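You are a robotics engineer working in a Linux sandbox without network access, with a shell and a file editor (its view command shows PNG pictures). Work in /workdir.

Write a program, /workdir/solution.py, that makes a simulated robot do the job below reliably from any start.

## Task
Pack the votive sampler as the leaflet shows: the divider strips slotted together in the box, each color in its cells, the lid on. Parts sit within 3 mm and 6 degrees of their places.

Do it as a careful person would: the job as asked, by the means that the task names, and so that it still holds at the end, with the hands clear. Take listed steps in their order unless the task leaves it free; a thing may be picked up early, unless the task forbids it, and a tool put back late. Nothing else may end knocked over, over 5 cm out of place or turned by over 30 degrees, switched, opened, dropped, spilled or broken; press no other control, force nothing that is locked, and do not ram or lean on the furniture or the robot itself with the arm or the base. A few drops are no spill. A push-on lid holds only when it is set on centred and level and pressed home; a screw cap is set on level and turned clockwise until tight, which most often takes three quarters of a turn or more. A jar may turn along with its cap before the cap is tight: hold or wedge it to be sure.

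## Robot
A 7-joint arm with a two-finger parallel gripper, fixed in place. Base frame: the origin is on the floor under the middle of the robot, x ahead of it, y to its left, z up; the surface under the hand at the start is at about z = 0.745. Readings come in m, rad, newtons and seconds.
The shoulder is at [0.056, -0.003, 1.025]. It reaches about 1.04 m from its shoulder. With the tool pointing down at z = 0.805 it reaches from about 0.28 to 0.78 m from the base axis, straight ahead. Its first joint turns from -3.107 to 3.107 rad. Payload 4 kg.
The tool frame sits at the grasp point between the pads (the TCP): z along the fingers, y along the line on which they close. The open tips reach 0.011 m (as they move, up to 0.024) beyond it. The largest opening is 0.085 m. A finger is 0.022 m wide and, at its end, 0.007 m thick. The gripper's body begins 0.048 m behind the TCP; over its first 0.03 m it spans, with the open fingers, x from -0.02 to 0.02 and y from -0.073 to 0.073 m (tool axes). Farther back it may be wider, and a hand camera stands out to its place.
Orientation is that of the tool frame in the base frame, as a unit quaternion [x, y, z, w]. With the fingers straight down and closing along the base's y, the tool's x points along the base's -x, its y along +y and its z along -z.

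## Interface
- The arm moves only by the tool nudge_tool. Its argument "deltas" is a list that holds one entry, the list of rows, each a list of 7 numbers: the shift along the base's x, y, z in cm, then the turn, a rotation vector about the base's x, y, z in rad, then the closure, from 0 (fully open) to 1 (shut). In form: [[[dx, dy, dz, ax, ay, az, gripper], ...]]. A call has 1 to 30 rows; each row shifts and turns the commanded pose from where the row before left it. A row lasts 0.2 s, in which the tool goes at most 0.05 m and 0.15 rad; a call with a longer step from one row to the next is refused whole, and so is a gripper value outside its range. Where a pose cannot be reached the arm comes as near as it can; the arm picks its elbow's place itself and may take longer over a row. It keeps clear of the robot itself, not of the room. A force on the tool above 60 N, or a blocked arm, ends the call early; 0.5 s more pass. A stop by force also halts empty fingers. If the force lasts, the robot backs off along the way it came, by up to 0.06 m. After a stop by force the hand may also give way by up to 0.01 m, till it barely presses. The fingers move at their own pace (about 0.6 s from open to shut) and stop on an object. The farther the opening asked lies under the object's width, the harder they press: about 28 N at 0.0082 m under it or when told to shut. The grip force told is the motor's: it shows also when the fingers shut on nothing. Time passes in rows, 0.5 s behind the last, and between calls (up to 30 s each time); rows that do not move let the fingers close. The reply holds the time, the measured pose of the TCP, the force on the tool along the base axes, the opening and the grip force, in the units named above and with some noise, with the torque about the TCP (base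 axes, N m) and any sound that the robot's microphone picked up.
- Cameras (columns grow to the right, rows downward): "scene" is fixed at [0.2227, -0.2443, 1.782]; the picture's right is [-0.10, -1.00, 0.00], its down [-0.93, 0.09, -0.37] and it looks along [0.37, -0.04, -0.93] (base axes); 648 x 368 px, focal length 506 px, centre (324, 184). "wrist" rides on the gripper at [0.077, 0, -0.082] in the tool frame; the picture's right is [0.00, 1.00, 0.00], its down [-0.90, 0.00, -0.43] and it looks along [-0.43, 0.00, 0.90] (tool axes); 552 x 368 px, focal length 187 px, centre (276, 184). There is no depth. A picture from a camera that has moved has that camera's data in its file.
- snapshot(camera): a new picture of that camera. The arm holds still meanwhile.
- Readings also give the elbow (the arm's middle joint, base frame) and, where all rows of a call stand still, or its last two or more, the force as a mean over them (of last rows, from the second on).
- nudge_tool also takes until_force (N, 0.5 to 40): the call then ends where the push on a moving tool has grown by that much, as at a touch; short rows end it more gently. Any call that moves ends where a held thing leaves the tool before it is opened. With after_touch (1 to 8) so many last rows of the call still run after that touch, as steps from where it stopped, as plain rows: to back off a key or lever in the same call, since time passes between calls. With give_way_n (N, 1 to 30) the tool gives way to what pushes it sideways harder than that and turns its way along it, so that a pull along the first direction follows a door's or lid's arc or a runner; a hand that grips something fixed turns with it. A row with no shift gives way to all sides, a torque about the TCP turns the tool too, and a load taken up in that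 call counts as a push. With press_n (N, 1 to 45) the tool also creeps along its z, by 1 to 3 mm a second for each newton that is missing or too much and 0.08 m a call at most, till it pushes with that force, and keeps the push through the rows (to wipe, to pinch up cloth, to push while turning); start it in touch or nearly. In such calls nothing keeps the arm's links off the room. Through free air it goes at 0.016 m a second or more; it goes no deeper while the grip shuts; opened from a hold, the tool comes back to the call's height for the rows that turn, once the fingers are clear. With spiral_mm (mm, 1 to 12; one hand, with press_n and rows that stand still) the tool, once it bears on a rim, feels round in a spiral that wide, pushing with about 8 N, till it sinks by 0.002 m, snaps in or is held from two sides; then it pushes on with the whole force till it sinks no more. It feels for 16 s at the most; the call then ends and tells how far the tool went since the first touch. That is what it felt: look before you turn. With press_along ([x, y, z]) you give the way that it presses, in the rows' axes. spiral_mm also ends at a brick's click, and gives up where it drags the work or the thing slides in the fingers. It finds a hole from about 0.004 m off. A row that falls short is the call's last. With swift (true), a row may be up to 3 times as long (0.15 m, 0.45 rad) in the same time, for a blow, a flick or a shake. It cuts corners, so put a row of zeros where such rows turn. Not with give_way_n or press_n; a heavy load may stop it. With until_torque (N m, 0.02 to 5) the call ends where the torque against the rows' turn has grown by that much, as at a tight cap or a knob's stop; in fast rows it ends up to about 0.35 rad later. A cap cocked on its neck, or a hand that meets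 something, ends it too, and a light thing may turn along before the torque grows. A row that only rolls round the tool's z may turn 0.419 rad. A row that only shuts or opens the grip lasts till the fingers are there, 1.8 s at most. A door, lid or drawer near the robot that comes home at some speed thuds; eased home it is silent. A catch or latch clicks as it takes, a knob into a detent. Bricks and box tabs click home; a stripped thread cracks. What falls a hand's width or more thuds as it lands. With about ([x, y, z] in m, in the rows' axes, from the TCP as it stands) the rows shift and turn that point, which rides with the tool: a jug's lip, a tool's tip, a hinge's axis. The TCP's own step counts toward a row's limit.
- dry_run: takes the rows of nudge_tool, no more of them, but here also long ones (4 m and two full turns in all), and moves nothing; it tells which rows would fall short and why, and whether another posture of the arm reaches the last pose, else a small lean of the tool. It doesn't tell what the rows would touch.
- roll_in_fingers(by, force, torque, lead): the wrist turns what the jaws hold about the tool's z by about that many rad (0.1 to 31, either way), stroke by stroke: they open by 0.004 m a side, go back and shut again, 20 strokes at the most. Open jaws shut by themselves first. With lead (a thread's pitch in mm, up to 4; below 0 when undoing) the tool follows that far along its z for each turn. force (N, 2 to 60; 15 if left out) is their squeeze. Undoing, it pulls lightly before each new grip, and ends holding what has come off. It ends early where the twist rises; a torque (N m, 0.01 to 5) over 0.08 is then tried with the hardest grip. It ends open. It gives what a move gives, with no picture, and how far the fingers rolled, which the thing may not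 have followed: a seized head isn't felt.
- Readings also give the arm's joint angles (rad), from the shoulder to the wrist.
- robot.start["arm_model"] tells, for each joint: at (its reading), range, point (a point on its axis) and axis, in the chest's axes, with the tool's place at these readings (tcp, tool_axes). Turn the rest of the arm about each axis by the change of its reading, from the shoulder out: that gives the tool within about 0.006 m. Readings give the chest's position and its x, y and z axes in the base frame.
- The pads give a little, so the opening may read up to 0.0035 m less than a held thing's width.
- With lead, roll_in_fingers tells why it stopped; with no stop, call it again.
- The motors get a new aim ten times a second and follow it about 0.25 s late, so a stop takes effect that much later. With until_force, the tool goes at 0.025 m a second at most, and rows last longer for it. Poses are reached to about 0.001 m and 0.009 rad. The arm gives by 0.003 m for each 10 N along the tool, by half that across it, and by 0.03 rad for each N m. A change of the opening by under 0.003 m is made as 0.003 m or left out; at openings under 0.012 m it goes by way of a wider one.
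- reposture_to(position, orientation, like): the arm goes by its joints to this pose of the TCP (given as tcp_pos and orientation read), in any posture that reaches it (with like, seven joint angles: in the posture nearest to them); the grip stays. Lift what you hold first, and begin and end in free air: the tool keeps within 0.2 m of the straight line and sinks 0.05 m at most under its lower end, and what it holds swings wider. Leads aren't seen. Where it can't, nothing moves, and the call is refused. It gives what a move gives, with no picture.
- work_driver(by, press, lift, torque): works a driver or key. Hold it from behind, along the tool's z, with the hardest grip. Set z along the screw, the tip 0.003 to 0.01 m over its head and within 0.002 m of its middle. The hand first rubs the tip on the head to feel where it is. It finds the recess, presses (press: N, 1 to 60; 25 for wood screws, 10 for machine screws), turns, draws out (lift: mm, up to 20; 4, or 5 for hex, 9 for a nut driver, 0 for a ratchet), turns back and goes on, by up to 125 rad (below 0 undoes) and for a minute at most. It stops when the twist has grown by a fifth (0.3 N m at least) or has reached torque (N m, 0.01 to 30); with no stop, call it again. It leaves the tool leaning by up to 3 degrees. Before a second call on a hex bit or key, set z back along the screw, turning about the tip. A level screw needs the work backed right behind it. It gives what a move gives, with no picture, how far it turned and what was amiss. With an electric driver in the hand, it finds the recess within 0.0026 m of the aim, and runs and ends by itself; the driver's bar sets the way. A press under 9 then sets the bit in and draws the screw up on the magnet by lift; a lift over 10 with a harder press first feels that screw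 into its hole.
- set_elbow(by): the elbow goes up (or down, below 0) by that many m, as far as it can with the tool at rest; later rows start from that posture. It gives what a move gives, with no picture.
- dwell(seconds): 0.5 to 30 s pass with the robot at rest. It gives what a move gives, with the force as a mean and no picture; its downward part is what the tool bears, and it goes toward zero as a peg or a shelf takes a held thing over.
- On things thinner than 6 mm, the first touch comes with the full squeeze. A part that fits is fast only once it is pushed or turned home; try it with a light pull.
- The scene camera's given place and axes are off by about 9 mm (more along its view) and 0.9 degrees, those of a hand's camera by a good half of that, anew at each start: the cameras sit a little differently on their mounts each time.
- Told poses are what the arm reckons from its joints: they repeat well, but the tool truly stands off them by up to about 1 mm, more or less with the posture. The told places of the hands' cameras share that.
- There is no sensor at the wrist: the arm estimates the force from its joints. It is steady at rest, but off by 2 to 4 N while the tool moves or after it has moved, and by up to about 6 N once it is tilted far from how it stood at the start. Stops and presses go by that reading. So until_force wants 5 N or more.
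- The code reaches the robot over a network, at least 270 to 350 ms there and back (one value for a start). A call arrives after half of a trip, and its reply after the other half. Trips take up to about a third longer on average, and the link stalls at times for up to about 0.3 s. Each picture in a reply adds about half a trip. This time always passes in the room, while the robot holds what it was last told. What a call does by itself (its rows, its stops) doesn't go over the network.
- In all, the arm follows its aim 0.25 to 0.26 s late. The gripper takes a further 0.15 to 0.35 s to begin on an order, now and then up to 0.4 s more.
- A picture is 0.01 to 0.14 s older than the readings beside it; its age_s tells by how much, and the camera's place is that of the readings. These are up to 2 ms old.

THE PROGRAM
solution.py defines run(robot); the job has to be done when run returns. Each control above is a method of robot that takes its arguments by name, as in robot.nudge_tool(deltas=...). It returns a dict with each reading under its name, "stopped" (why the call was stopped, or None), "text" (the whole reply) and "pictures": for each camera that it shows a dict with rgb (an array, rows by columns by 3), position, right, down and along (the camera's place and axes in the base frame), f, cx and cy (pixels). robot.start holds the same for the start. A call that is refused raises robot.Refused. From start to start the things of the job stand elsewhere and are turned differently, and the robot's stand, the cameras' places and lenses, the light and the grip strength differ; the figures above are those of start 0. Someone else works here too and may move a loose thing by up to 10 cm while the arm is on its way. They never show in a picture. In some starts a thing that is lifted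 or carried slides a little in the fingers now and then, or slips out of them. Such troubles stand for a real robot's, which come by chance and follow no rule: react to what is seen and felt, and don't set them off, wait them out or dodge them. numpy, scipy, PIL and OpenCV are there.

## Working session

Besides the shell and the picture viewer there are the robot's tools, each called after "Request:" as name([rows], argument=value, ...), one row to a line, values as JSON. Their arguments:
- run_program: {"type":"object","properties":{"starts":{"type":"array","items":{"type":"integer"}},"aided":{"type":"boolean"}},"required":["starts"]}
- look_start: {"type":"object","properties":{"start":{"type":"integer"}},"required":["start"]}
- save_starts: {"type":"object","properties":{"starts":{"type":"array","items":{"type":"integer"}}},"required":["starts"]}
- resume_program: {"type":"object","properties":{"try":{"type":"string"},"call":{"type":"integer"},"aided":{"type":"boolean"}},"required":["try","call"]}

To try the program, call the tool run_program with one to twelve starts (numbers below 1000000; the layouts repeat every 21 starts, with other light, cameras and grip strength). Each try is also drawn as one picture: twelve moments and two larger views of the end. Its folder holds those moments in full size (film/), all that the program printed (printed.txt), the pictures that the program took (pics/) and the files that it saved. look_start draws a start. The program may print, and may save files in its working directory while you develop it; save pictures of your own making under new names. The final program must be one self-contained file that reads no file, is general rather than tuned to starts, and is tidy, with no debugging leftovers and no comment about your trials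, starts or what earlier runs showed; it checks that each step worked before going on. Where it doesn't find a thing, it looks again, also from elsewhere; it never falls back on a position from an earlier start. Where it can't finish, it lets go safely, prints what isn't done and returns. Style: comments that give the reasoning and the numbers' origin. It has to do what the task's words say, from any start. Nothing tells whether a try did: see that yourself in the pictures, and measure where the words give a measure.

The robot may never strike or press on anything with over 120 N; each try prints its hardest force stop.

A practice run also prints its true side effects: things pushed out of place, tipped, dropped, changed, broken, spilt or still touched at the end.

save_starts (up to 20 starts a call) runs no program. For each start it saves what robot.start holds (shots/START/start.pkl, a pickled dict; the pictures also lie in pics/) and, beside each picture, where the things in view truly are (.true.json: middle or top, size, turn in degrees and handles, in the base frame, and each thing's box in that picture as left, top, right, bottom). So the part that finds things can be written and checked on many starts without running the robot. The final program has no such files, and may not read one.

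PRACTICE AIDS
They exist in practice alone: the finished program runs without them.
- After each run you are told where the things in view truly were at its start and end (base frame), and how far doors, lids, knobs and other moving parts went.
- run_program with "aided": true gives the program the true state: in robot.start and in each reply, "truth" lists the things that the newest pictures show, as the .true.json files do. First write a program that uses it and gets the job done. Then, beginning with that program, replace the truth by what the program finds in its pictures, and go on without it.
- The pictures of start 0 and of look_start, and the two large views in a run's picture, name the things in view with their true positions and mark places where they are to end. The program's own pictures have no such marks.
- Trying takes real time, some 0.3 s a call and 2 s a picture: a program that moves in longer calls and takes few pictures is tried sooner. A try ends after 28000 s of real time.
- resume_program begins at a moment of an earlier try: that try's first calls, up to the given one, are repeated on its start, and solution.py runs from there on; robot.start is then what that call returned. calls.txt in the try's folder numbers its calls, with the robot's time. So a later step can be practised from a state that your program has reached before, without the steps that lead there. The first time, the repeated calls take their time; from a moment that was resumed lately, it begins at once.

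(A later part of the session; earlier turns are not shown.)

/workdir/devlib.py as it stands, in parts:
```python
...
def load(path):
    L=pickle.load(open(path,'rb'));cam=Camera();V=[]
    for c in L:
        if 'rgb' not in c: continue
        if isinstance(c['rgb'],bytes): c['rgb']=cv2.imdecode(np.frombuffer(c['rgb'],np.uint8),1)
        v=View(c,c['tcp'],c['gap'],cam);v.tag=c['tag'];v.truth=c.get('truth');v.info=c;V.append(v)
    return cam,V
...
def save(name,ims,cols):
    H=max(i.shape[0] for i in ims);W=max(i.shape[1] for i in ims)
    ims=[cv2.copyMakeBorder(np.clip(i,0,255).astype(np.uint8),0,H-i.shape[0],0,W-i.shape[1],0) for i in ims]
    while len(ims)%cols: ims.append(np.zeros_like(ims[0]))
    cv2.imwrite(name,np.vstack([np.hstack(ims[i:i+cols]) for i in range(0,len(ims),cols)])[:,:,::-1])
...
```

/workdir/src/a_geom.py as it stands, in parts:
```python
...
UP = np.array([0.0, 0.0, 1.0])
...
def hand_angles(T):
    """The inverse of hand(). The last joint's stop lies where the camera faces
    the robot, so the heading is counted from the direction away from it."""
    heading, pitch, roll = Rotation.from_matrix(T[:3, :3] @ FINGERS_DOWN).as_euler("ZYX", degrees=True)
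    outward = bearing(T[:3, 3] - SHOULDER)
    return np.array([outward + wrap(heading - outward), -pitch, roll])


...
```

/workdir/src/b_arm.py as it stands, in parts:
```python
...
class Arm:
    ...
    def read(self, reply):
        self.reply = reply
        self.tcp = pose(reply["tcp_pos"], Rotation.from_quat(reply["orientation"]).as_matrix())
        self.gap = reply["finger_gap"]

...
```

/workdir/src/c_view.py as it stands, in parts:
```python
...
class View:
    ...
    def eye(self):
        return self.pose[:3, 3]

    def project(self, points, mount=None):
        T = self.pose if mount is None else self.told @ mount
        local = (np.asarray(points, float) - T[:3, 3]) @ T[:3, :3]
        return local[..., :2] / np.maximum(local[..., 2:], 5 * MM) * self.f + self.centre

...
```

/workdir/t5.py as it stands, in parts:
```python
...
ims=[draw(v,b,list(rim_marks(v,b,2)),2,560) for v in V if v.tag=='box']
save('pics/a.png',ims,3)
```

```bash
cd /workdir && grep -n "place_strip" runs/006_start0/dev.log; awk '/> place_strip/{n++} n==1||n==4' runs/006_start0/dev.log | grep -v "^ *move" | cut -c1-190
```

```text
41:> place_strip  brown T[614.2 -377.7 780.7|-0.2 0.0 0.0] T[25.0 0.0 -2.0|90.0 0.0 0.0]
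45:  #23 look v9 place_strip
61:  #32 look v10 place_strip
66:  #35 look v11 place_strip
79:  #42 look v12 place_strip
85:  #45 look v13 place_strip
88:  #47 look v14 place_strip
91:  #49 look v15 place_strip
98:  #54 look v16 place_strip
99:> place_strip  brown T[612.4 -444.2 780.7|0.2 0.0 0.0] T[-25.0 0.0 -2.0|90.0 0.0 0.0]
103:  #57 look v17 place_strip
119:  #66 look v18 place_strip
124:  #69 look v19 place_strip
137:  #76 look v20 place_strip
143:  #79 look v21 place_strip
146:  #81 look v22 place_strip
149:  #83 look v23 place_strip
156:  #88 look v24 place_strip
157:> place_strip  white T[613.4 -410.4 780.7|-0.1 0.0 0.0] T[0.0 25.0 -2.0|0.0 0.0 0.0]
161:  #91 look v25 place_strip
177:  #100 look v26 place_strip
182:  #103 look v27 place_strip
195:  #110 look v28 place_strip
201:  #113 look v29 place_strip
204:  #115 look v30 place_strip
207:  #117 look v31 place_strip
214:  #122 look v32 place_strip
215:> place_strip  white T[614.0 -476.5 780.7|-0.2 0.0 0.0] T[0.0 -25.0 -2.0|0.0 0.0 0.0]
219:  #125 look v33 place_strip
235:  #134 look v34 place_strip
240:  #137 look v35 place_strip
253:  #144 look v36 place_strip
259:  #147 look v37 place_strip
262:  #149 look v38 place_strip
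265:  #151 look v39 place_strip
272:  #156 look v40 place_strip
> place_strip  brown T[614.2 -377.7 780.7|-0.2 0.0 0.0] T[25.0 0.0 -2.0|90.0 0.0 0.0]
  #21 nudge 2  t=40.4 H[590.2 -191.0 823.2|-100.3 24.8 0.2] F [ 0.9 -2.3  1.1] M [ 0.43  0.09 -0.1 ] gap 85.1 0.1 
  #22 nudge 13  t=43.8 H[559.6 -376.9 844.3|-0.2 25.0 0.2] F [-1.3  1.8 -1.1] M [-0.18 -0.27  0.  ] gap 85.1 0.1 
  #23 look v9 place_strip
  < fit (v9) T[614.2 -377.7 780.7|-0.2 0.0 0.0] strip_marks = (T[615.4 -377.5 780.7|0.0 0.0 0.0],0.6783,78)
  #24 nudge 2  t=46.3 H[559.4 -376.7 843.9|-0.3 25.0 -0.0] F [-1.1  1.5 -1. ] M [-0.21 -0.11  0.04] gap 20.0 0.1 
  #25 nudge 4  t=48.1 H[615.2 -376.6 817.7|-0.0 7.8 0.2] F [-0.9  1.3 -0.3] M [-0.23 -0.07 -0.04] gap 20.0 0.0 
  #26 nudge 1  t=49.1 H[613.6 -377.4 817.5|-0.1 8.3 0.1] F [ 0.9 -0.1  1.2] M [-0.01  0.2  -0.02] gap 20.0 0.1 
  #27 nudge 1  t=50.1 H[614.0 -377.2 817.8|-0.1 8.3 0.1] F [ 0.7 -0.7  0.4] M [ 0.1   0.13 -0.01] gap 20.0 0.1 
  #28 nudge 1  t=51.1 H[615.1 -377.3 817.6|0.0 7.7 -0.5] F [0.5 1.7 0.7] M [-0.15  0.09 -0.15] gap 20.0 0.1 
  #29 nudge 1  t=52.2 H[614.2 -377.8 816.9|-0.1 7.8 0.1] F [ 0.3  1.5 -1. ] M [-0.17  0.07 -0.1 ] gap 20.0 0.1 
  #30 nudge 3 10 t=54.2 H[614.4 -377.2 787.3|0.3 8.1 0.1] F [-2.  -0.1  2.4] M [ 0.11 -0.14  0.02] gap 20.0 0.0 
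  #31 nudge 2  t=55.8 H[614.3 -377.5 787.3|0.2 8.0 0.1] F [-1.3 -1.5  3.9] M [ 0.21 -0.1  -0.02] gap 3.0 24.0 
  #32 look v10 place_strip
  #33 nudge 3  t=57.7 H[614.9 -377.2 807.3|0.3 8.1 0.1] F [-0.8  0.1 -1. ] M [-0.04 -0.03 -0.04] gap 3.0 23.0 
  #34 nudge 3  t=59.1 H[614.9 -376.9 852.6|0.3 8.1 0.1] F [-0.9  1.2 -1.3] M [-0.2  -0.09 -0.12] gap 3.0 23.1 
  #35 look v11 place_strip
  #36 nudge 12  t=62.8 H[603.4 -261.2 853.4|90.3 8.1 0.3] F [ 0.3 -0.9  0.4] M [ 0.11  0.06 -0.03] gap 3.0 23.2 
  #37 nudge 2  t=64.0 H[603.6 -261.2 833.0|90.2 4.4 0.2] F [ 0.6  0.6 -1. ] M [-0.11  0.09 -0.01] gap 3.0 23.3 
  #38 nudge 1  t=65.0 H[604.5 -261.3 832.3|90.2 3.9 -0.2] F [-0.9 -1.   0.5] M [ 0.27 -0.05 -0.05] gap 3.0 23.0 
  #39 nudge 1  t=66.0 H[603.4 -261.4 832.1|90.2 3.9 -0.2] F [ 0.3  2.1 -0.8] M [-0.17  0.1  -0.02] gap 3.0 22.7 
  #40 nudge 1  t=67.0 H[603.7 -260.9 832.2|89.7 4.1 0.3] F [ 0.6 -0.3 -0.4] M [-0.01  0.16 -0.12] gap 3.0 22.7 
  #41 nudge 1  t=68.1 H[603.8 -261.1 832.5|89.7 3.9 0.3] F [ 0.7 -0.7 -0.5] M [ 0.06  0.17 -0.11] gap 3.0 23.0 
  #42 look v12 place_strip
  < fit (v12) T[578.9 -260.0 786.7|-0.0 0.0 0.0] rim_marks = (T[579.1 -260.1 786.7|0.1 0.0 0.0],0.8283,82)
  #43 nudge 2 8 t=69.8 H[604.5 -261.3 822.6|90.2 3.9 -0.3] F [-0.9 -0.7  0. ] M [ 0.16 -0.14  0.  ] gap 3.0 23.0 
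  #44 nudge 1 8 t=70.9 H[604.2 -257.6 822.8|90.3 4.1 -0.3] F [-0.6  1.4 -0.3] M [-0.19 -0.13 -0.1 ] gap 3.0 23.1 
  #45 look v13 place_strip
  #46 nudge 5 8 t=73.2 H[604.0 -260.8 814.0|90.3 8.3 -0.4] F [-1.7  2.1  0.9] M [-0.25 -0.23 -0.2 ] gap 3.0 22.7 
  #47 look v14 place_strip
  #48 nudge 5 8 t=75.8 H[604.5 -260.4 795.1|90.4 8.2 -0.4] F [-1.3  0.8  1.5] M [-0.05 -0.14 -0.05] gap 3.0 22.7 STOP stopped in row 5: the force on the tool changed by as much as was asked;
  #49 look v15 place_strip
  #50 nudge 2  t=77.9 H[604.6 -260.4 795.1|90.4 8.2 -0.4] F [-1.2  0.5  0.9] M [-0.04 -0.15 -0.05] gap 14.8 0.1 
  #51 nudge 4  t=79.5 H[604.1 -260.6 854.7|90.4 8.2 -0.4] F [ 1.1 -0.3 -3.9] M [ 0.16  0.23 -0.21] gap 14.8 0.0 
  #52 nudge 2  t=81.7 H[604.1 -260.6 854.7|90.4 8.2 -0.3] F [ 0.9 -0.2 -3.9] M [ 0.15  0.21 -0.2 ] gap 85.1 0.0 
  #53 nudge 14  t=85.4 H[523.3 -260.6 829.5|-0.6 25.1 0.3] F [ 2.5  1.2 -0.9] M [-0.07  0.23 -0.05] gap 85.1 0.0 
  #54 look v16 place_strip
> place_strip  white T[614.0 -476.5 780.7|-0.2 0.0 0.0] T[0.0 -25.0 -2.0|0.0 0.0 0.0]
  #123 nudge 2  t=172.6 H[523.1 -259.5 830.0|-0.0 25.0 -0.3] F [ 0.5 -0.2  0.5] M [ 0.04  0.19 -0.1 ] gap 85.1 0.1 
  #124 nudge 6  t=174.6 H[558.8 -475.9 843.8|-0.0 25.0 0.0] F [ 0.3  1.7 -1.1] M [-0.14  0.   -0.1 ] gap 85.1 0.1 
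  #125 look v33 place_strip
  < fit (v33) T[614.0 -476.5 780.7|-0.2 0.0 0.0] strip_marks = (T[612.7 -476.4 780.7|-0.0 0.0 0.0],0.6957,80)
  #126 nudge 2  t=177.2 H[558.5 -475.9 843.8|-0.0 25.0 -0.3] F [1.3 2.  0.3] M [-0.19  0.3  -0.06] gap 20.0 0.1 
  #127 nudge 3  t=178.7 H[611.9 -476.5 817.2|-0.2 8.1 0.1] F [-0.8  0.   0.4] M [ 0.09 -0.08 -0.03] gap 20.0 0.1 
  #128 nudge 1  t=179.7 H[611.9 -476.5 817.1|-0.1 8.3 0.0] F [0.8 0.6 1.5] M [-0.01  0.29 -0.06] gap 20.0 0.1 
  #129 nudge 1  t=180.7 H[612.1 -476.3 816.9|0.0 7.6 -0.3] F [-1.3  0.9 -0.1] M [ 0.02 -0.14 -0.05] gap 20.0 0.0 
  #130 nudge 1  t=181.7 H[611.4 -476.6 817.1|-0.1 8.3 0.1] F [-0.3  0.1 -1.5] M [ 0.06  0.04 -0.02] gap 20.0 0.0 
  #131 nudge 1  t=182.7 H[611.5 -476.8 817.5|-0.1 8.3 0.0] F [-0.1  0.  -1.4] M [ 0.08  0.06 -0.04] gap 20.0 0.0 
  #132 nudge 4 10 t=184.8 H[611.0 -475.8 788.0|-0.1 7.7 0.1] F [0.7 0.2 1.5] M [0.03 0.08 0.02] gap 20.0 0.1 
  #133 nudge 2  t=186.4 H[610.8 -476.3 788.2|-0.1 7.7 0.0] F [-0.4 -0.5 -0.2] M [-0.15  0.07 -0.11] gap 3.3 23.0 
  #134 look v34 place_strip
  #135 nudge 3  t=188.4 H[612.0 -475.7 807.9|-0.1 7.7 0.1] F [ 1.1  0.5 -3.5] M [-0.19  0.04 -0.08] gap 3.3 22.9 
  #136 nudge 3  t=189.8 H[611.6 -475.9 853.8|-0.1 7.7 0.0] F [-1.3 -0.5 -0.4] M [ 0.16 -0.09 -0.19] gap 3.0 23.0 
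  #137 look v35 place_strip
  #138 nudge 5  t=192.3 H[576.1 -283.5 854.7|0.4 7.3 -0.3] F [ 0.7  0.5 -0.4] M [-0.06  0.14 -0.15] gap 3.0 23.1 
  #139 nudge 2  t=193.5 H[575.7 -283.6 834.4|0.2 3.4 -0.4] F [-0.3  0.3  1.1] M [-0.02 -0.04 -0.08] gap 3.0 23.0 
  #140 nudge 1  t=194.6 H[576.6 -283.7 833.1|-0.2 3.4 0.2] F [-0.8  1.4  1.1] M [-0.11 -0.11 -0.11] gap 3.0 23.4 
  #141 nudge 1  t=195.6 H[576.6 -283.7 833.3|-0.2 3.4 0.2] F [-0.7  1.3  1. ] M [-0.1  -0.09 -0.1 ] gap 3.0 23.1 
  #142 nudge 1  t=196.6 H[576.3 -284.1 833.6|0.2 4.0 -0.2] F [0.1 2.  0.6] M [-0.21  0.05 -0.15] gap 3.0 22.9 
  #143 nudge 1  t=197.6 H[576.7 -284.3 834.4|0.3 3.4 0.2] F [-3.1  0.3 -0.5] M [ 0.   -0.5  -0.03] gap 3.0 22.9 
  #144 look v36 place_strip
  < fit (v36) T[578.2 -259.1 786.7|-0.0 0.0 0.0] rim_marks = (T[580.1 -259.1 786.7|-0.4 0.0 0.0],0.9798,97)
  #145 nudge 2 8 t=199.3 H[578.1 -284.5 826.1|-0.2 3.3 -0.5] F [-2.2 -1.7  4.5] M [0.21 0.08 0.04] gap 3.0 23.0 
  #146 nudge 1 8 t=200.3 H[580.7 -284.2 823.1|-0.6 4.1 0.0] F [-3.5  0.   6.6] M [ 0.02 -0.16 -0.09] gap 3.0 23.1 
  #147 look v37 place_strip
  #148 nudge 5 8 t=202.8 H[579.5 -284.1 822.6|-0.6 8.3 0.2] F [0.  0.2 2.6] M [ 0.05  0.03 -0.04] gap 3.0 22.7 STOP stopped in row 5: the force on the tool changed by as much as was asked; t
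  #149 look v38 place_strip
  #150 nudge 6 8 t=204.7 H[579.4 -284.4 822.6|-0.6 8.3 0.0] F [-1.2  0.4  1.6] M [ 0.02 -0.05 -0.06] gap 3.0 23.1 STOP stopped in row 3: the force on the tool changed by as much as was asked
  #151 look v39 place_strip
  #152 nudge 2  t=206.8 H[578.4 -283.9 822.6|-0.6 8.3 0.2] F [-0.4  0.  -0.7] M [ 0.07  0.11 -0.06] gap 14.8 0.0 
  #153 nudge 4  t=208.5 H[577.4 -283.4 882.7|-0.6 8.0 0.2] F [ 0.2  0.6 -0.2] M [-0.02  0.07 -0.15] gap 14.8 0.0 
  #154 nudge 2  t=210.5 H[577.5 -283.4 882.7|-0.6 8.1 0.2] F [0.3 0.3 0.6] M [ 0.05  0.06 -0.12] gap 85.1 0.0 
  #155 nudge 3  t=211.9 H[524.0 -258.0 830.5|0.4 24.8 -0.2] F [ 0.4  0.2 -1.2] M [0.07 0.04 0.03] gap 85.1 0.1 
  #156 look v40 place_strip
```

View /workdir/runs/006_start0/film.png

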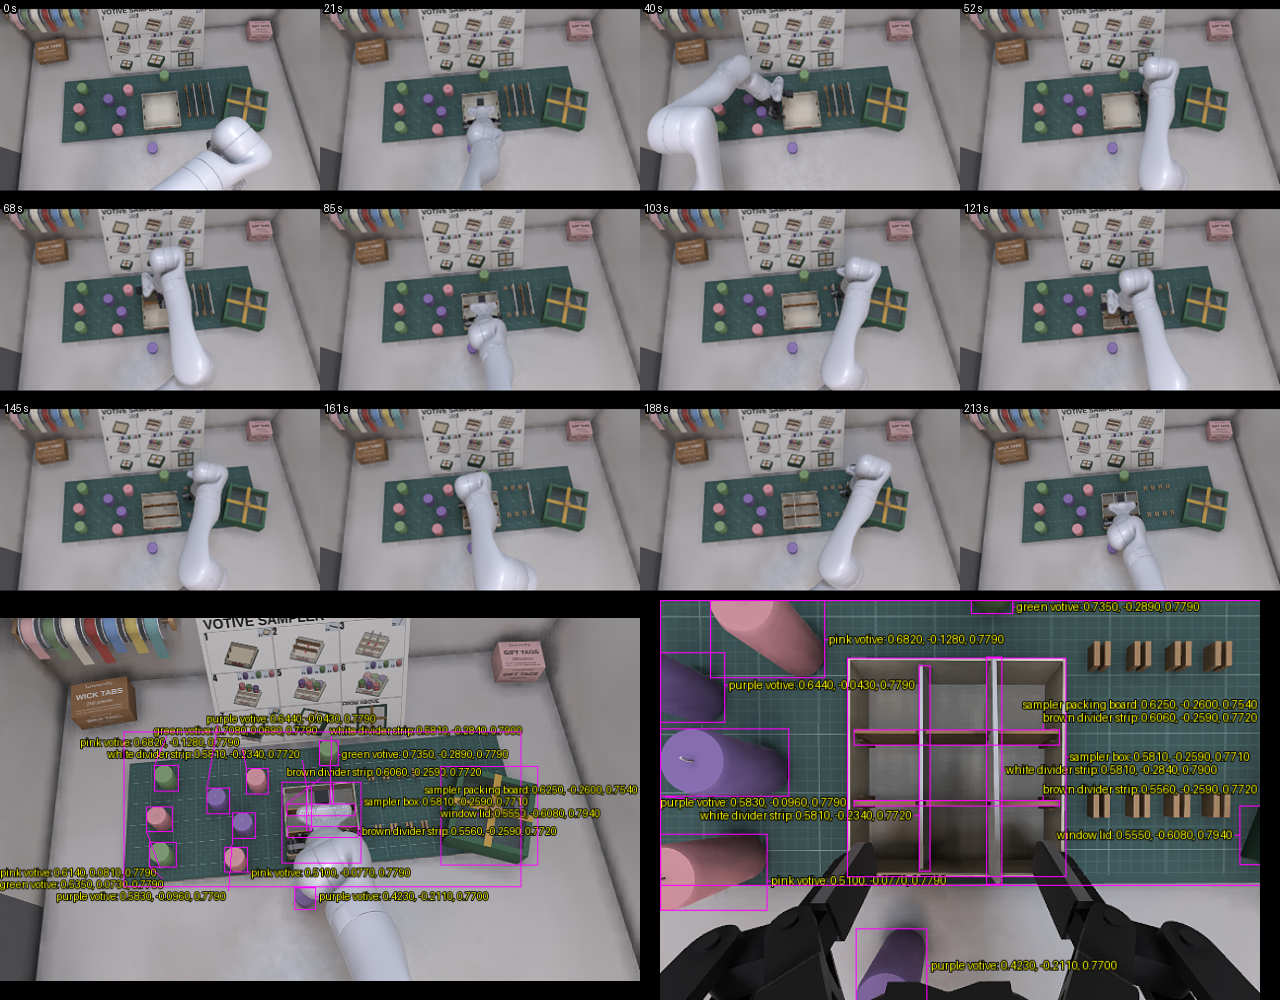

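```bash
cd /workdir && cat >> devlib.py <<'E'
def loadrun(path):
    cam,V=load(glob.glob(path+'*/log.pkl')[0] if not path.endswith('pkl') else path)
    cam.mount=V[-1].info['mount'];cam.gains=V[-1].info['gains']
    return cam,V
def tr(v,name): return [t for t in v.truth if name in t['name']]
E
cat > sh.py <<'E'
from devlib import *
cam,V=loadrun('runs/'+sys.argv[1])
ids=[int(x) for x in sys.argv[2].split(',')]
z=float(sys.argv[3]) if len(sys.argv)>3 else 1
box=[int(x) for x in sys.argv[4].split(',')] if len(sys.argv)>4 else [0,0,552,368]
ims=[]
for i in ids:
    im=cv2.resize(np.clip(V[i].raw*cam.gains*1.25,0,255).astype(np.uint8)[box[1]:box[3],box[0]:box[2]],None,fx=z,fy=z,interpolation=cv2.INTER_CUBIC)
    cv2.putText(im,'%d %s'%(i,V[i].tag),(3,14),0,.5,(255,255,0));ims.append(im)
save('pics/a.png',ims,max(1,min(len(ims),1700//ims[0].shape[1])))
E
python sh.py 006_start0 12,13,14,15,28,29,30,31,36,37,38,39 2 170,40,380,290; awk '/> place_strip/{n++} n==2||n==3' runs/006_start0/dev.log | grep -E "fit|nudge [0-9]+ (8|10)" | cut -c1-150;  awk '/> place_strip/{n++} n==1' runs/006_start0/dev.log | grep -B1 -E "nudge [0-9]+ 8" | grep move
```

```text
  < fit (v17) T[612.4 -444.2 780.7|0.2 0.0 0.0] strip_marks = (T[612.9 -443.4 780.7|-0.1 0.0 0.0],0.6983,81)
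  #64 nudge 4 10 t=99.3 H[610.6 -443.4 787.5|-0.3 8.0 0.0] F [0.6 0.3 2. ] M [-0.02  0.13 -0.17] gap 20.4 0.0 
  < fit (v20) T[579.1 -260.1 786.7|0.1 0.0 0.0] rim_marks = (T[578.5 -260.4 786.7|0.1 0.0 0.0],1,97)
  #77 nudge 2 8 t=115.3 H[553.8 -262.1 822.3|90.4 3.9 -0.0] F [-0.6 -0.1 -1. ] M [ 0.16 -0.01 -0.03] gap 3.0 23.1 
  #78 nudge 1 8 t=116.4 H[553.4 -259.3 823.0|90.4 3.7 -0.0] F [-0.3 -1.9 -1.2] M [ 0.25 -0.08 -0.15] gap 3.0 23.6 
  #80 nudge 5 8 t=118.8 H[553.3 -262.2 814.6|90.0 8.0 0.0] F [-0.1  0.5 -1.3] M [ 0.06  0.07 -0.06] gap 3.0 23.7 
  #82 nudge 5 8 t=121.4 H[554.0 -262.4 791.5|90.1 7.8 -0.0] F [0.1 1.4 3.5] M [-0.16  0.09 -0.01] gap 3.0 23.8 STOP stopped in row 5: the force on the
  < fit (v25) T[613.4 -410.4 780.7|-0.1 0.0 0.0] strip_marks = (T[612.9 -410.7 780.7|-0.0 0.0 0.0],0.7069,82)
  #98 nudge 4 10 t=143.6 H[611.9 -410.4 787.6|0.1 8.1 -0.1] F [-1.5  1.3  0. ] M [-0.19 -0.26 -0.05] gap 20.4 0.0 
  < fit (v28) T[578.5 -260.4 786.7|0.1 0.0 0.0] rim_marks = (T[578.2 -259.1 786.7|-0.0 0.0 0.0],0.9688,93)
  #111 nudge 2 8 t=157.6 H[577.5 -233.8 822.7|0.1 4.1 0.1] F [-1.   0.1  1.3] M [-0.01 -0.11 -0.06] gap 3.0 23.9 
  #112 nudge 1 8 t=158.6 H[579.9 -234.4 823.4|-0.0 4.1 0.1] F [-1.9 -1.3 -0.6] M [ 0.26 -0.18  0.02] gap 3.0 23.8 
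  #114 nudge 5 8 t=160.9 H[577.7 -234.4 814.4|-0.0 8.1 0.1] F [ 0.5 -0.9  0.9] M [ 0.12  0.16 -0.03] gap 3.0 23.2 
  #116 nudge 5 8 t=163.6 H[577.4 -234.0 791.2|-0.0 8.1 0.1] F [-0.1  0.5  2.7] M [0.03 0.1  0.02] gap 3.0 23.2 STOP stopped in row 5: the force on the
  move H[604.1 -261.0 822.4|90.1 4.0 -0.0]
  move H[604.1 -258.2 822.4|90.1 4.0 -0.0]
  move H[604.1 -261.0 814.3|90.1 8.0 0.0]
  move H[604.1 -261.1 786.3|90.1 8.0 0.0]
```

View /workdir/pics/a.png

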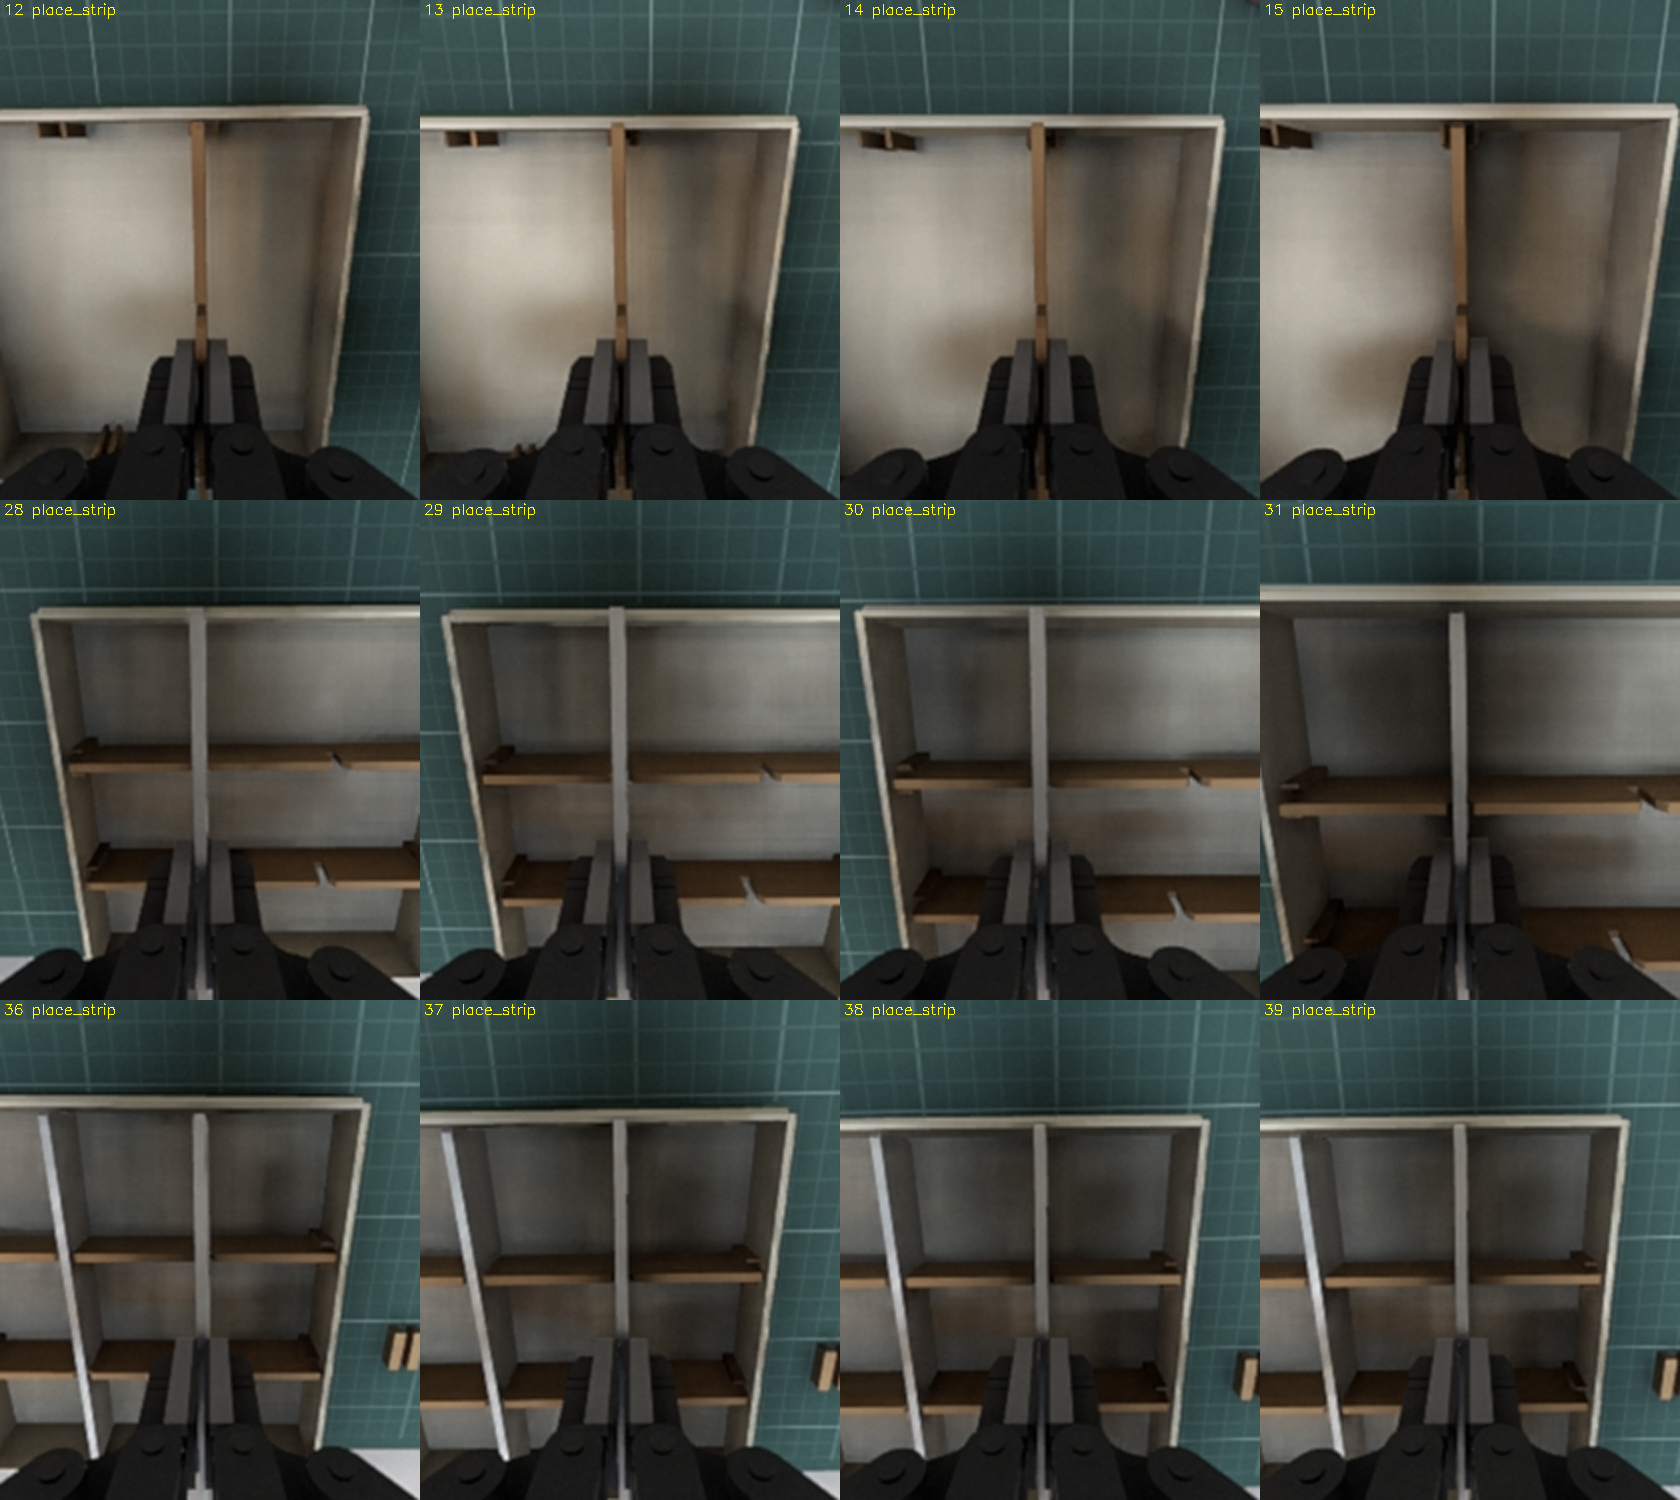

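```bash
cd /workdir && cat > t7.py <<'E'
from devlib import *
ims=[]
def rect(v,o,a,b,ha,hb,res=0.125e-3):
    g=np.stack(np.meshgrid(np.arange(-ha,ha,res),np.arange(hb,-hb,-res)),-1)
    P=o+g[...,:1]*a+g[...,1:]*b
    im=cv2.remap(np.clip(v.raw*v.camera.gains*1.6,0,255).astype(np.uint8),np.float32(v.project(P)),None,cv2.INTER_CUBIC)
    for k in np.arange(-int(ha*200)*5,ha*1e3,5):
        x=int((k*1e-3+ha)/res);im[:8 if k%25 else 20,x]=(255,255,0)
    for k in np.arange(-int(hb*200)*5,hb*1e3,5):
        y=int((hb-k*1e-3)/res);im[y,:8]=(255,255,0)
    return im
if __name__=='__main__':
  cam,V=loadrun('runs/006_start0')
  X,Y=np.eye(3)[:2]
  for i,y in((7,-.3775),(8,-.3775),(9,-.3775),(9,-.4105),(17,-.4105),(17,-.4765),(25,-.4765)):
    ims.append(rect(V[i],np.array([.614,y+.0015*np.sign(V[i].eye[1]-y),.7667]),X,UP,.085,.02))
  save('pics/a.png',[ims[k] for k in(0,1,4,5,6)],1)
E
python t7.py
```

```text
Traceback (most recent call last):
  File "/workdir/t7.py", line 16, in <module>
    ims.append(rect(V[i],np.array([.614,y+.0015*np.sign(V[i].eye[1]-y),.7667]),X,UP,.085,.02))
               ~~~~^^^^^^^^^^^^^^^^^^^^^^^^^^^^^^^^^^^^^^^^^^^^^^^^^^^^^^^^^^^^^^^^^^^^^^^^^^
  File "/workdir/t7.py", line 10, in rect
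    y=int((hb-k*1e-3)/res);im[y,:8]=(255,255,0)
                           ~~^^^^^^
IndexError: index 320 is out of bounds for axis 0 with size 320
```

View /workdir/pics/a.png

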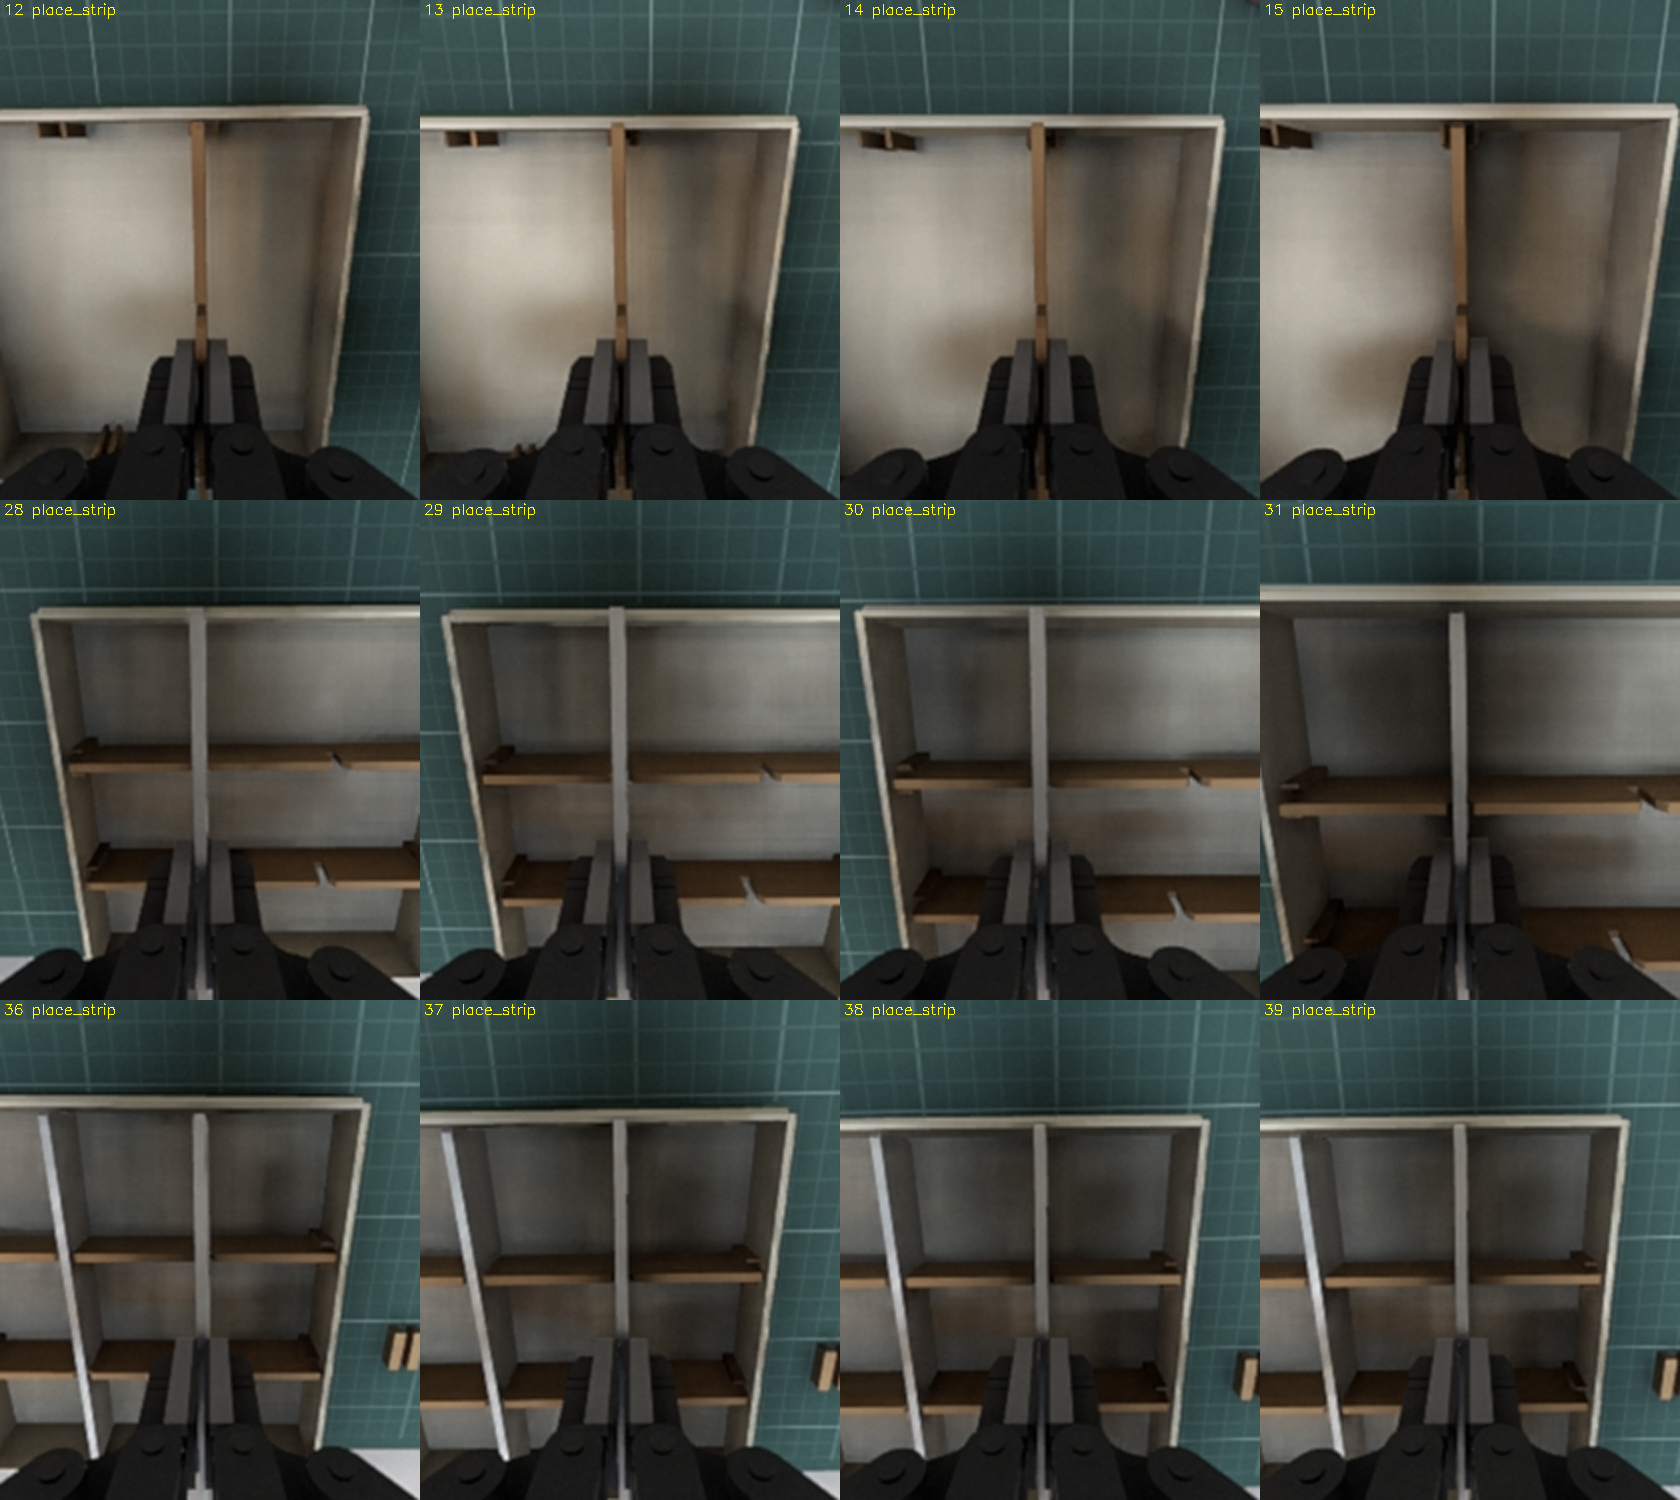

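```bash
cd /workdir && sed -i 's/y=int((hb-k\*1e-3)\/res);/y=min(int((hb-k*1e-3)\/res),len(im)-1);/' t7.py && python - <<'E'
s=open('/workdir/t7.py').read()
s=s[:s.index("  for i,y in")]+'''  for i,y in((7,-.3775),(8,-.3775),(32,-.4765)):
    ims.append(rect(V[i],np.array([.614,y+.0015*np.sign(V[i].eye[1]-y),.7667]),X,UP,.085,.02))
  for i,y in((9,-.3775),(25,-.4105),(33,-.4765),(27,-.4105),(35,-.4765)):
    ims.append(rect(V[i],np.array([.614,y,.7807+(0.0655 if i in(27,35) else 0)]),X,Y,.085,.006))
  cv2.imwrite('pics/a.png',np.vstack(ims)[:,:,::-1])
'''
open('/workdir/t7.py','w').write(s)
E
python t7.py && echo ok
```

```text
ok
```

View /workdir/pics/a.png

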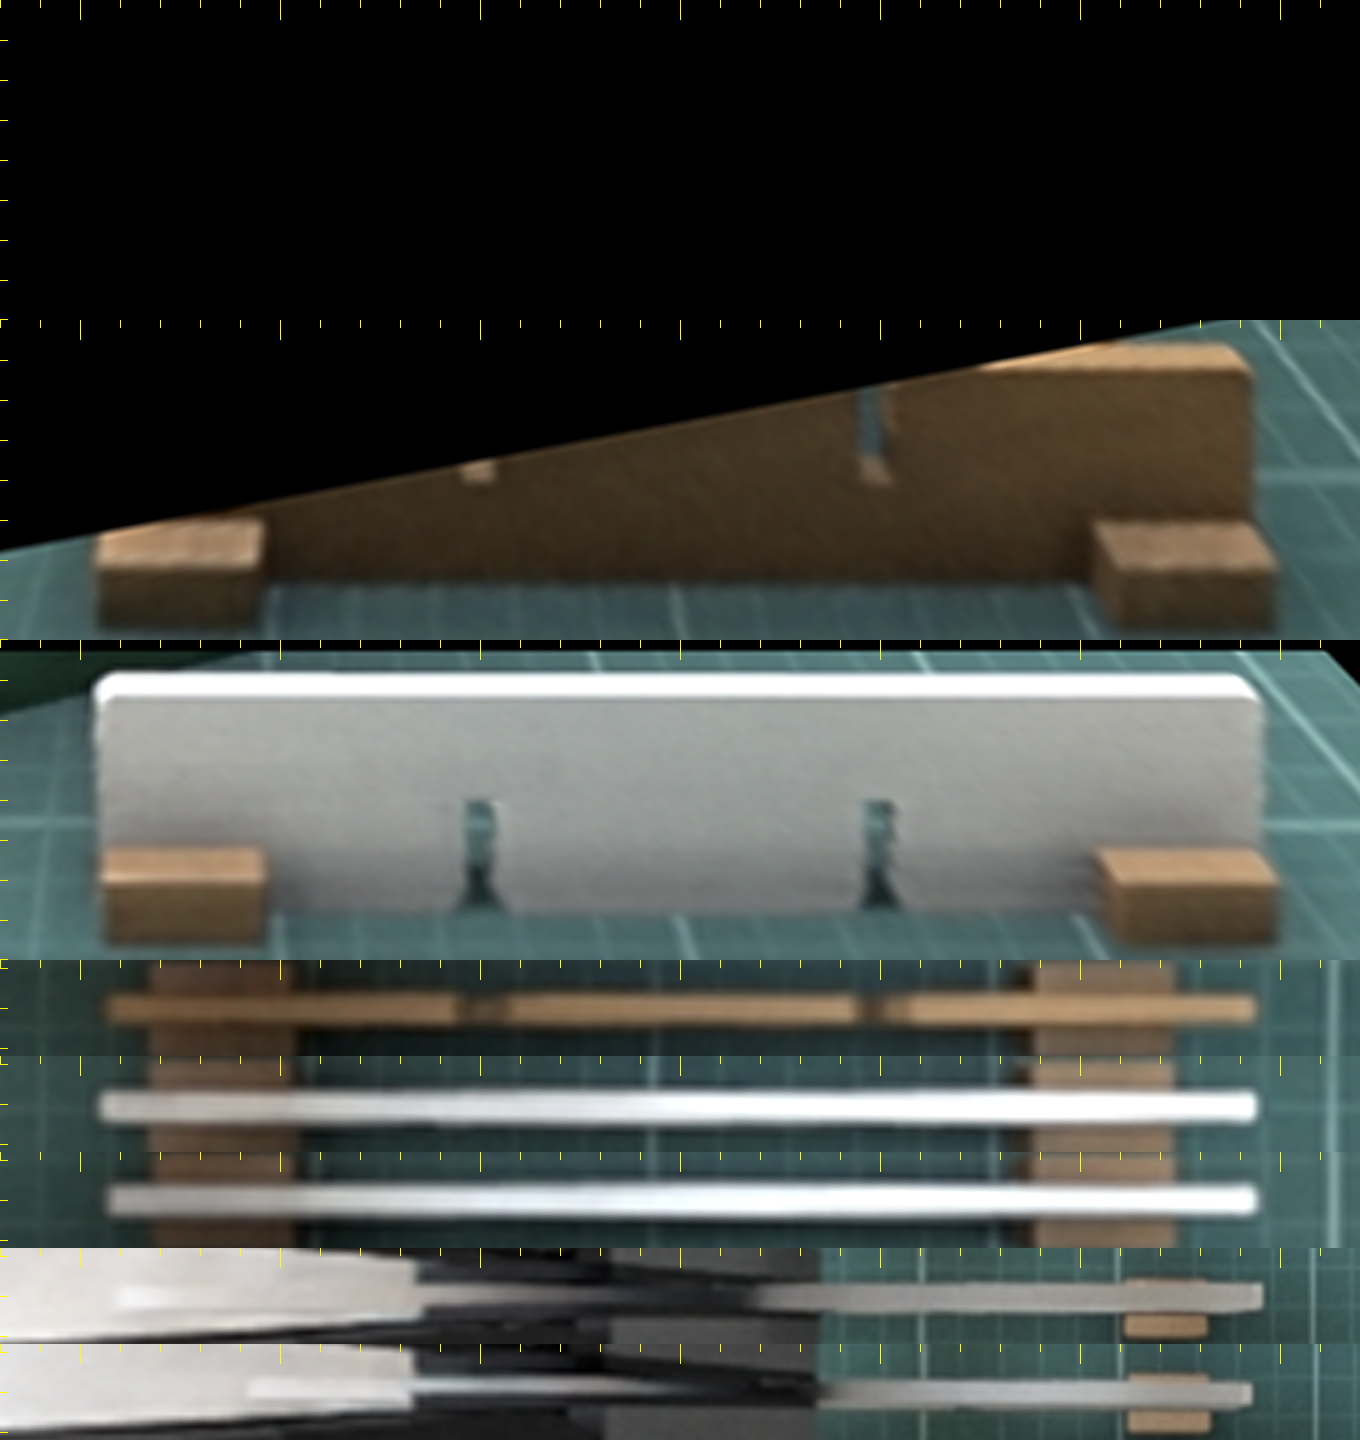

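```bash
cd /workdir && cat > t8.py <<'E'
from devlib import *
cam,V=loadrun('runs/006_start0')
for i in list(range(10,16))+list(range(18,24))+list(range(26,32))+list(range(34,41)):
    v=V[i];S=tr(v,'strip')
    t=min(S,key=lambda t:np.linalg.norm(t['centre']-v.tcp[:3,3]))
    print(i,t['name'][:5],((t['centre']-v.tcp[:3,3])*1e3).round(1),t['yaw'],t['tilt'],t['foot_top_z'],hand_angles(v.tcp).round(1),v.gap,[b['centre'] for b in tr(v,'sampler box')])
E
python t8.py
```

```text
10 brown [  0.7  -0.5 -19.3] 0.0 0 [0.754, 0.782] [0.2 8.  0.1] 0.003 [[0.58, -0.26, 0.771]]
11 brown [  0.1  -0.1 -19.6] 0.0 0 [0.819, 0.848] [0.3 8.1 0.1] 0.003 [[0.58, -0.26, 0.771]]
12 brown [  0.2  -0.9 -23.5] 90.0 4 [0.79, 0.829] [89.7  3.9  0.3] 0.003 [[0.58, -0.26, 0.771]]
13 brown [ -0.2  -2.4 -22.8] 90.0 4 [0.781, 0.819] [90.3  4.1 -0.3] 0.003 [[0.58, -0.26, 0.771]]
14 brown [  1.    0.8 -23. ] 90.0 0 [0.777, 0.805] [90.3  8.3 -0.4] 0.003 [[0.58, -0.26, 0.771]]
15 brown [  0.5   0.4 -23.1] 90.0 0 [0.758, 0.786] [90.4  8.2 -0.4] 0.003 [[0.58, -0.26, 0.771]]
18 brown [  3.5  -0.4 -19.5] 0.0 0 [0.754, 0.782] [ 0.2  8.  -0. ] 0.003 [[0.58, -0.26, 0.771]]
19 brown [  3.2  -0.4 -19.7] 0.0 0 [0.82, 0.848] [ 0.2  8.  -0.1] 0.003 [[0.58, -0.26, 0.771]]
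20 brown [ -0.2   1.4 -19.6] 90.0 4 [0.794, 0.831] [90.   4.2  0.2] 0.003 [[0.58, -0.26, 0.771]]
21 brown [  0.6   1.3 -20. ] 90.0 4 [0.784, 0.823] [90.4  3.7 -0. ] 0.003 [[0.58, -0.259, 0.771]]
22 brown [  0.7   3.2 -19.6] 90.0 0 [0.781, 0.809] [90.  8.  0.] 0.003 [[0.58, -0.259, 0.771]]
23 brown [  0.    2.4 -19.5] 90.0 0 [0.758, 0.786] [90.1  7.8 -0. ] 0.003 [[0.579, -0.259, 0.771]]
26 white [  3.2  -0.4 -19.4] 0.0 0 [0.754, 0.782] [ 0.1  8.1 -0.1] 0.003 [[0.579, -0.259, 0.771]]
27 white [  3.1  -0.8 -19.3] 0.0 0 [0.819, 0.847] [ 0.2  8.1 -0.2] 0.003 [[0.579, -0.259, 0.771]]
28 white [  1.5   0.  -18.6] 0.0 4 [0.793, 0.832] [0.1 4.1 0.1] 0.003 [[0.579, -0.259, 0.771]]
29 white [  2.1   0.4 -19.4] 0.0 4 [0.785, 0.823] [-0.   4.1  0.1] 0.003 [[0.58, -0.259, 0.771]]
30 white [  3.3   0.4 -19.4] 0.0 0 [0.781, 0.809] [-0.   8.1  0.1] 0.003 [[0.581, -0.259, 0.771]]
31 white [  3.6   0.  -19.2] 0.0 0 [0.758, 0.786] [-0.   8.1  0.1] 0.003 [[0.581, -0.259, 0.771]]
34 white [  4.2   0.3 -20.2] 0.0 0 [0.754, 0.782] [-0.1  7.7  0. ] 0.0033 [[0.581, -0.259, 0.771]]
35 white [  3.4  -1.1 -33.8] 0.0 2 [0.806, 0.834] [-0.1  7.7  0. ] 0.003 [[0.581, -0.259, 0.771]]
36 white [  1.3   0.3 -34.4] 0.0 4 [0.781, 0.82] [0.3 3.4 0.2] 0.003 [[0.581, -0.259, 0.771]]
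37 white [  0.3   0.2 -33.1] -1.0 9 [0.765, 0.815] [-0.6  4.1  0. ] 0.003 [[0.581, -0.259, 0.771]]
38 white [  1.5   0.1 -32.6] -1.0 9 [0.765, 0.815] [-0.6  8.3  0.2] 0.003 [[0.581, -0.259, 0.771]]
39 white [  1.6   0.4 -32.6] -1.0 9 [0.765, 0.815] [-0.6  8.3  0. ] 0.003 [[0.581, -0.259, 0.771]]
40 brown [ 32.   -1.  -58.5] 90.0 0 [0.758, 0.786] [ 0.4 24.8 -0.2] 0.0851 [[0.581, -0.259, 0.771]]
```

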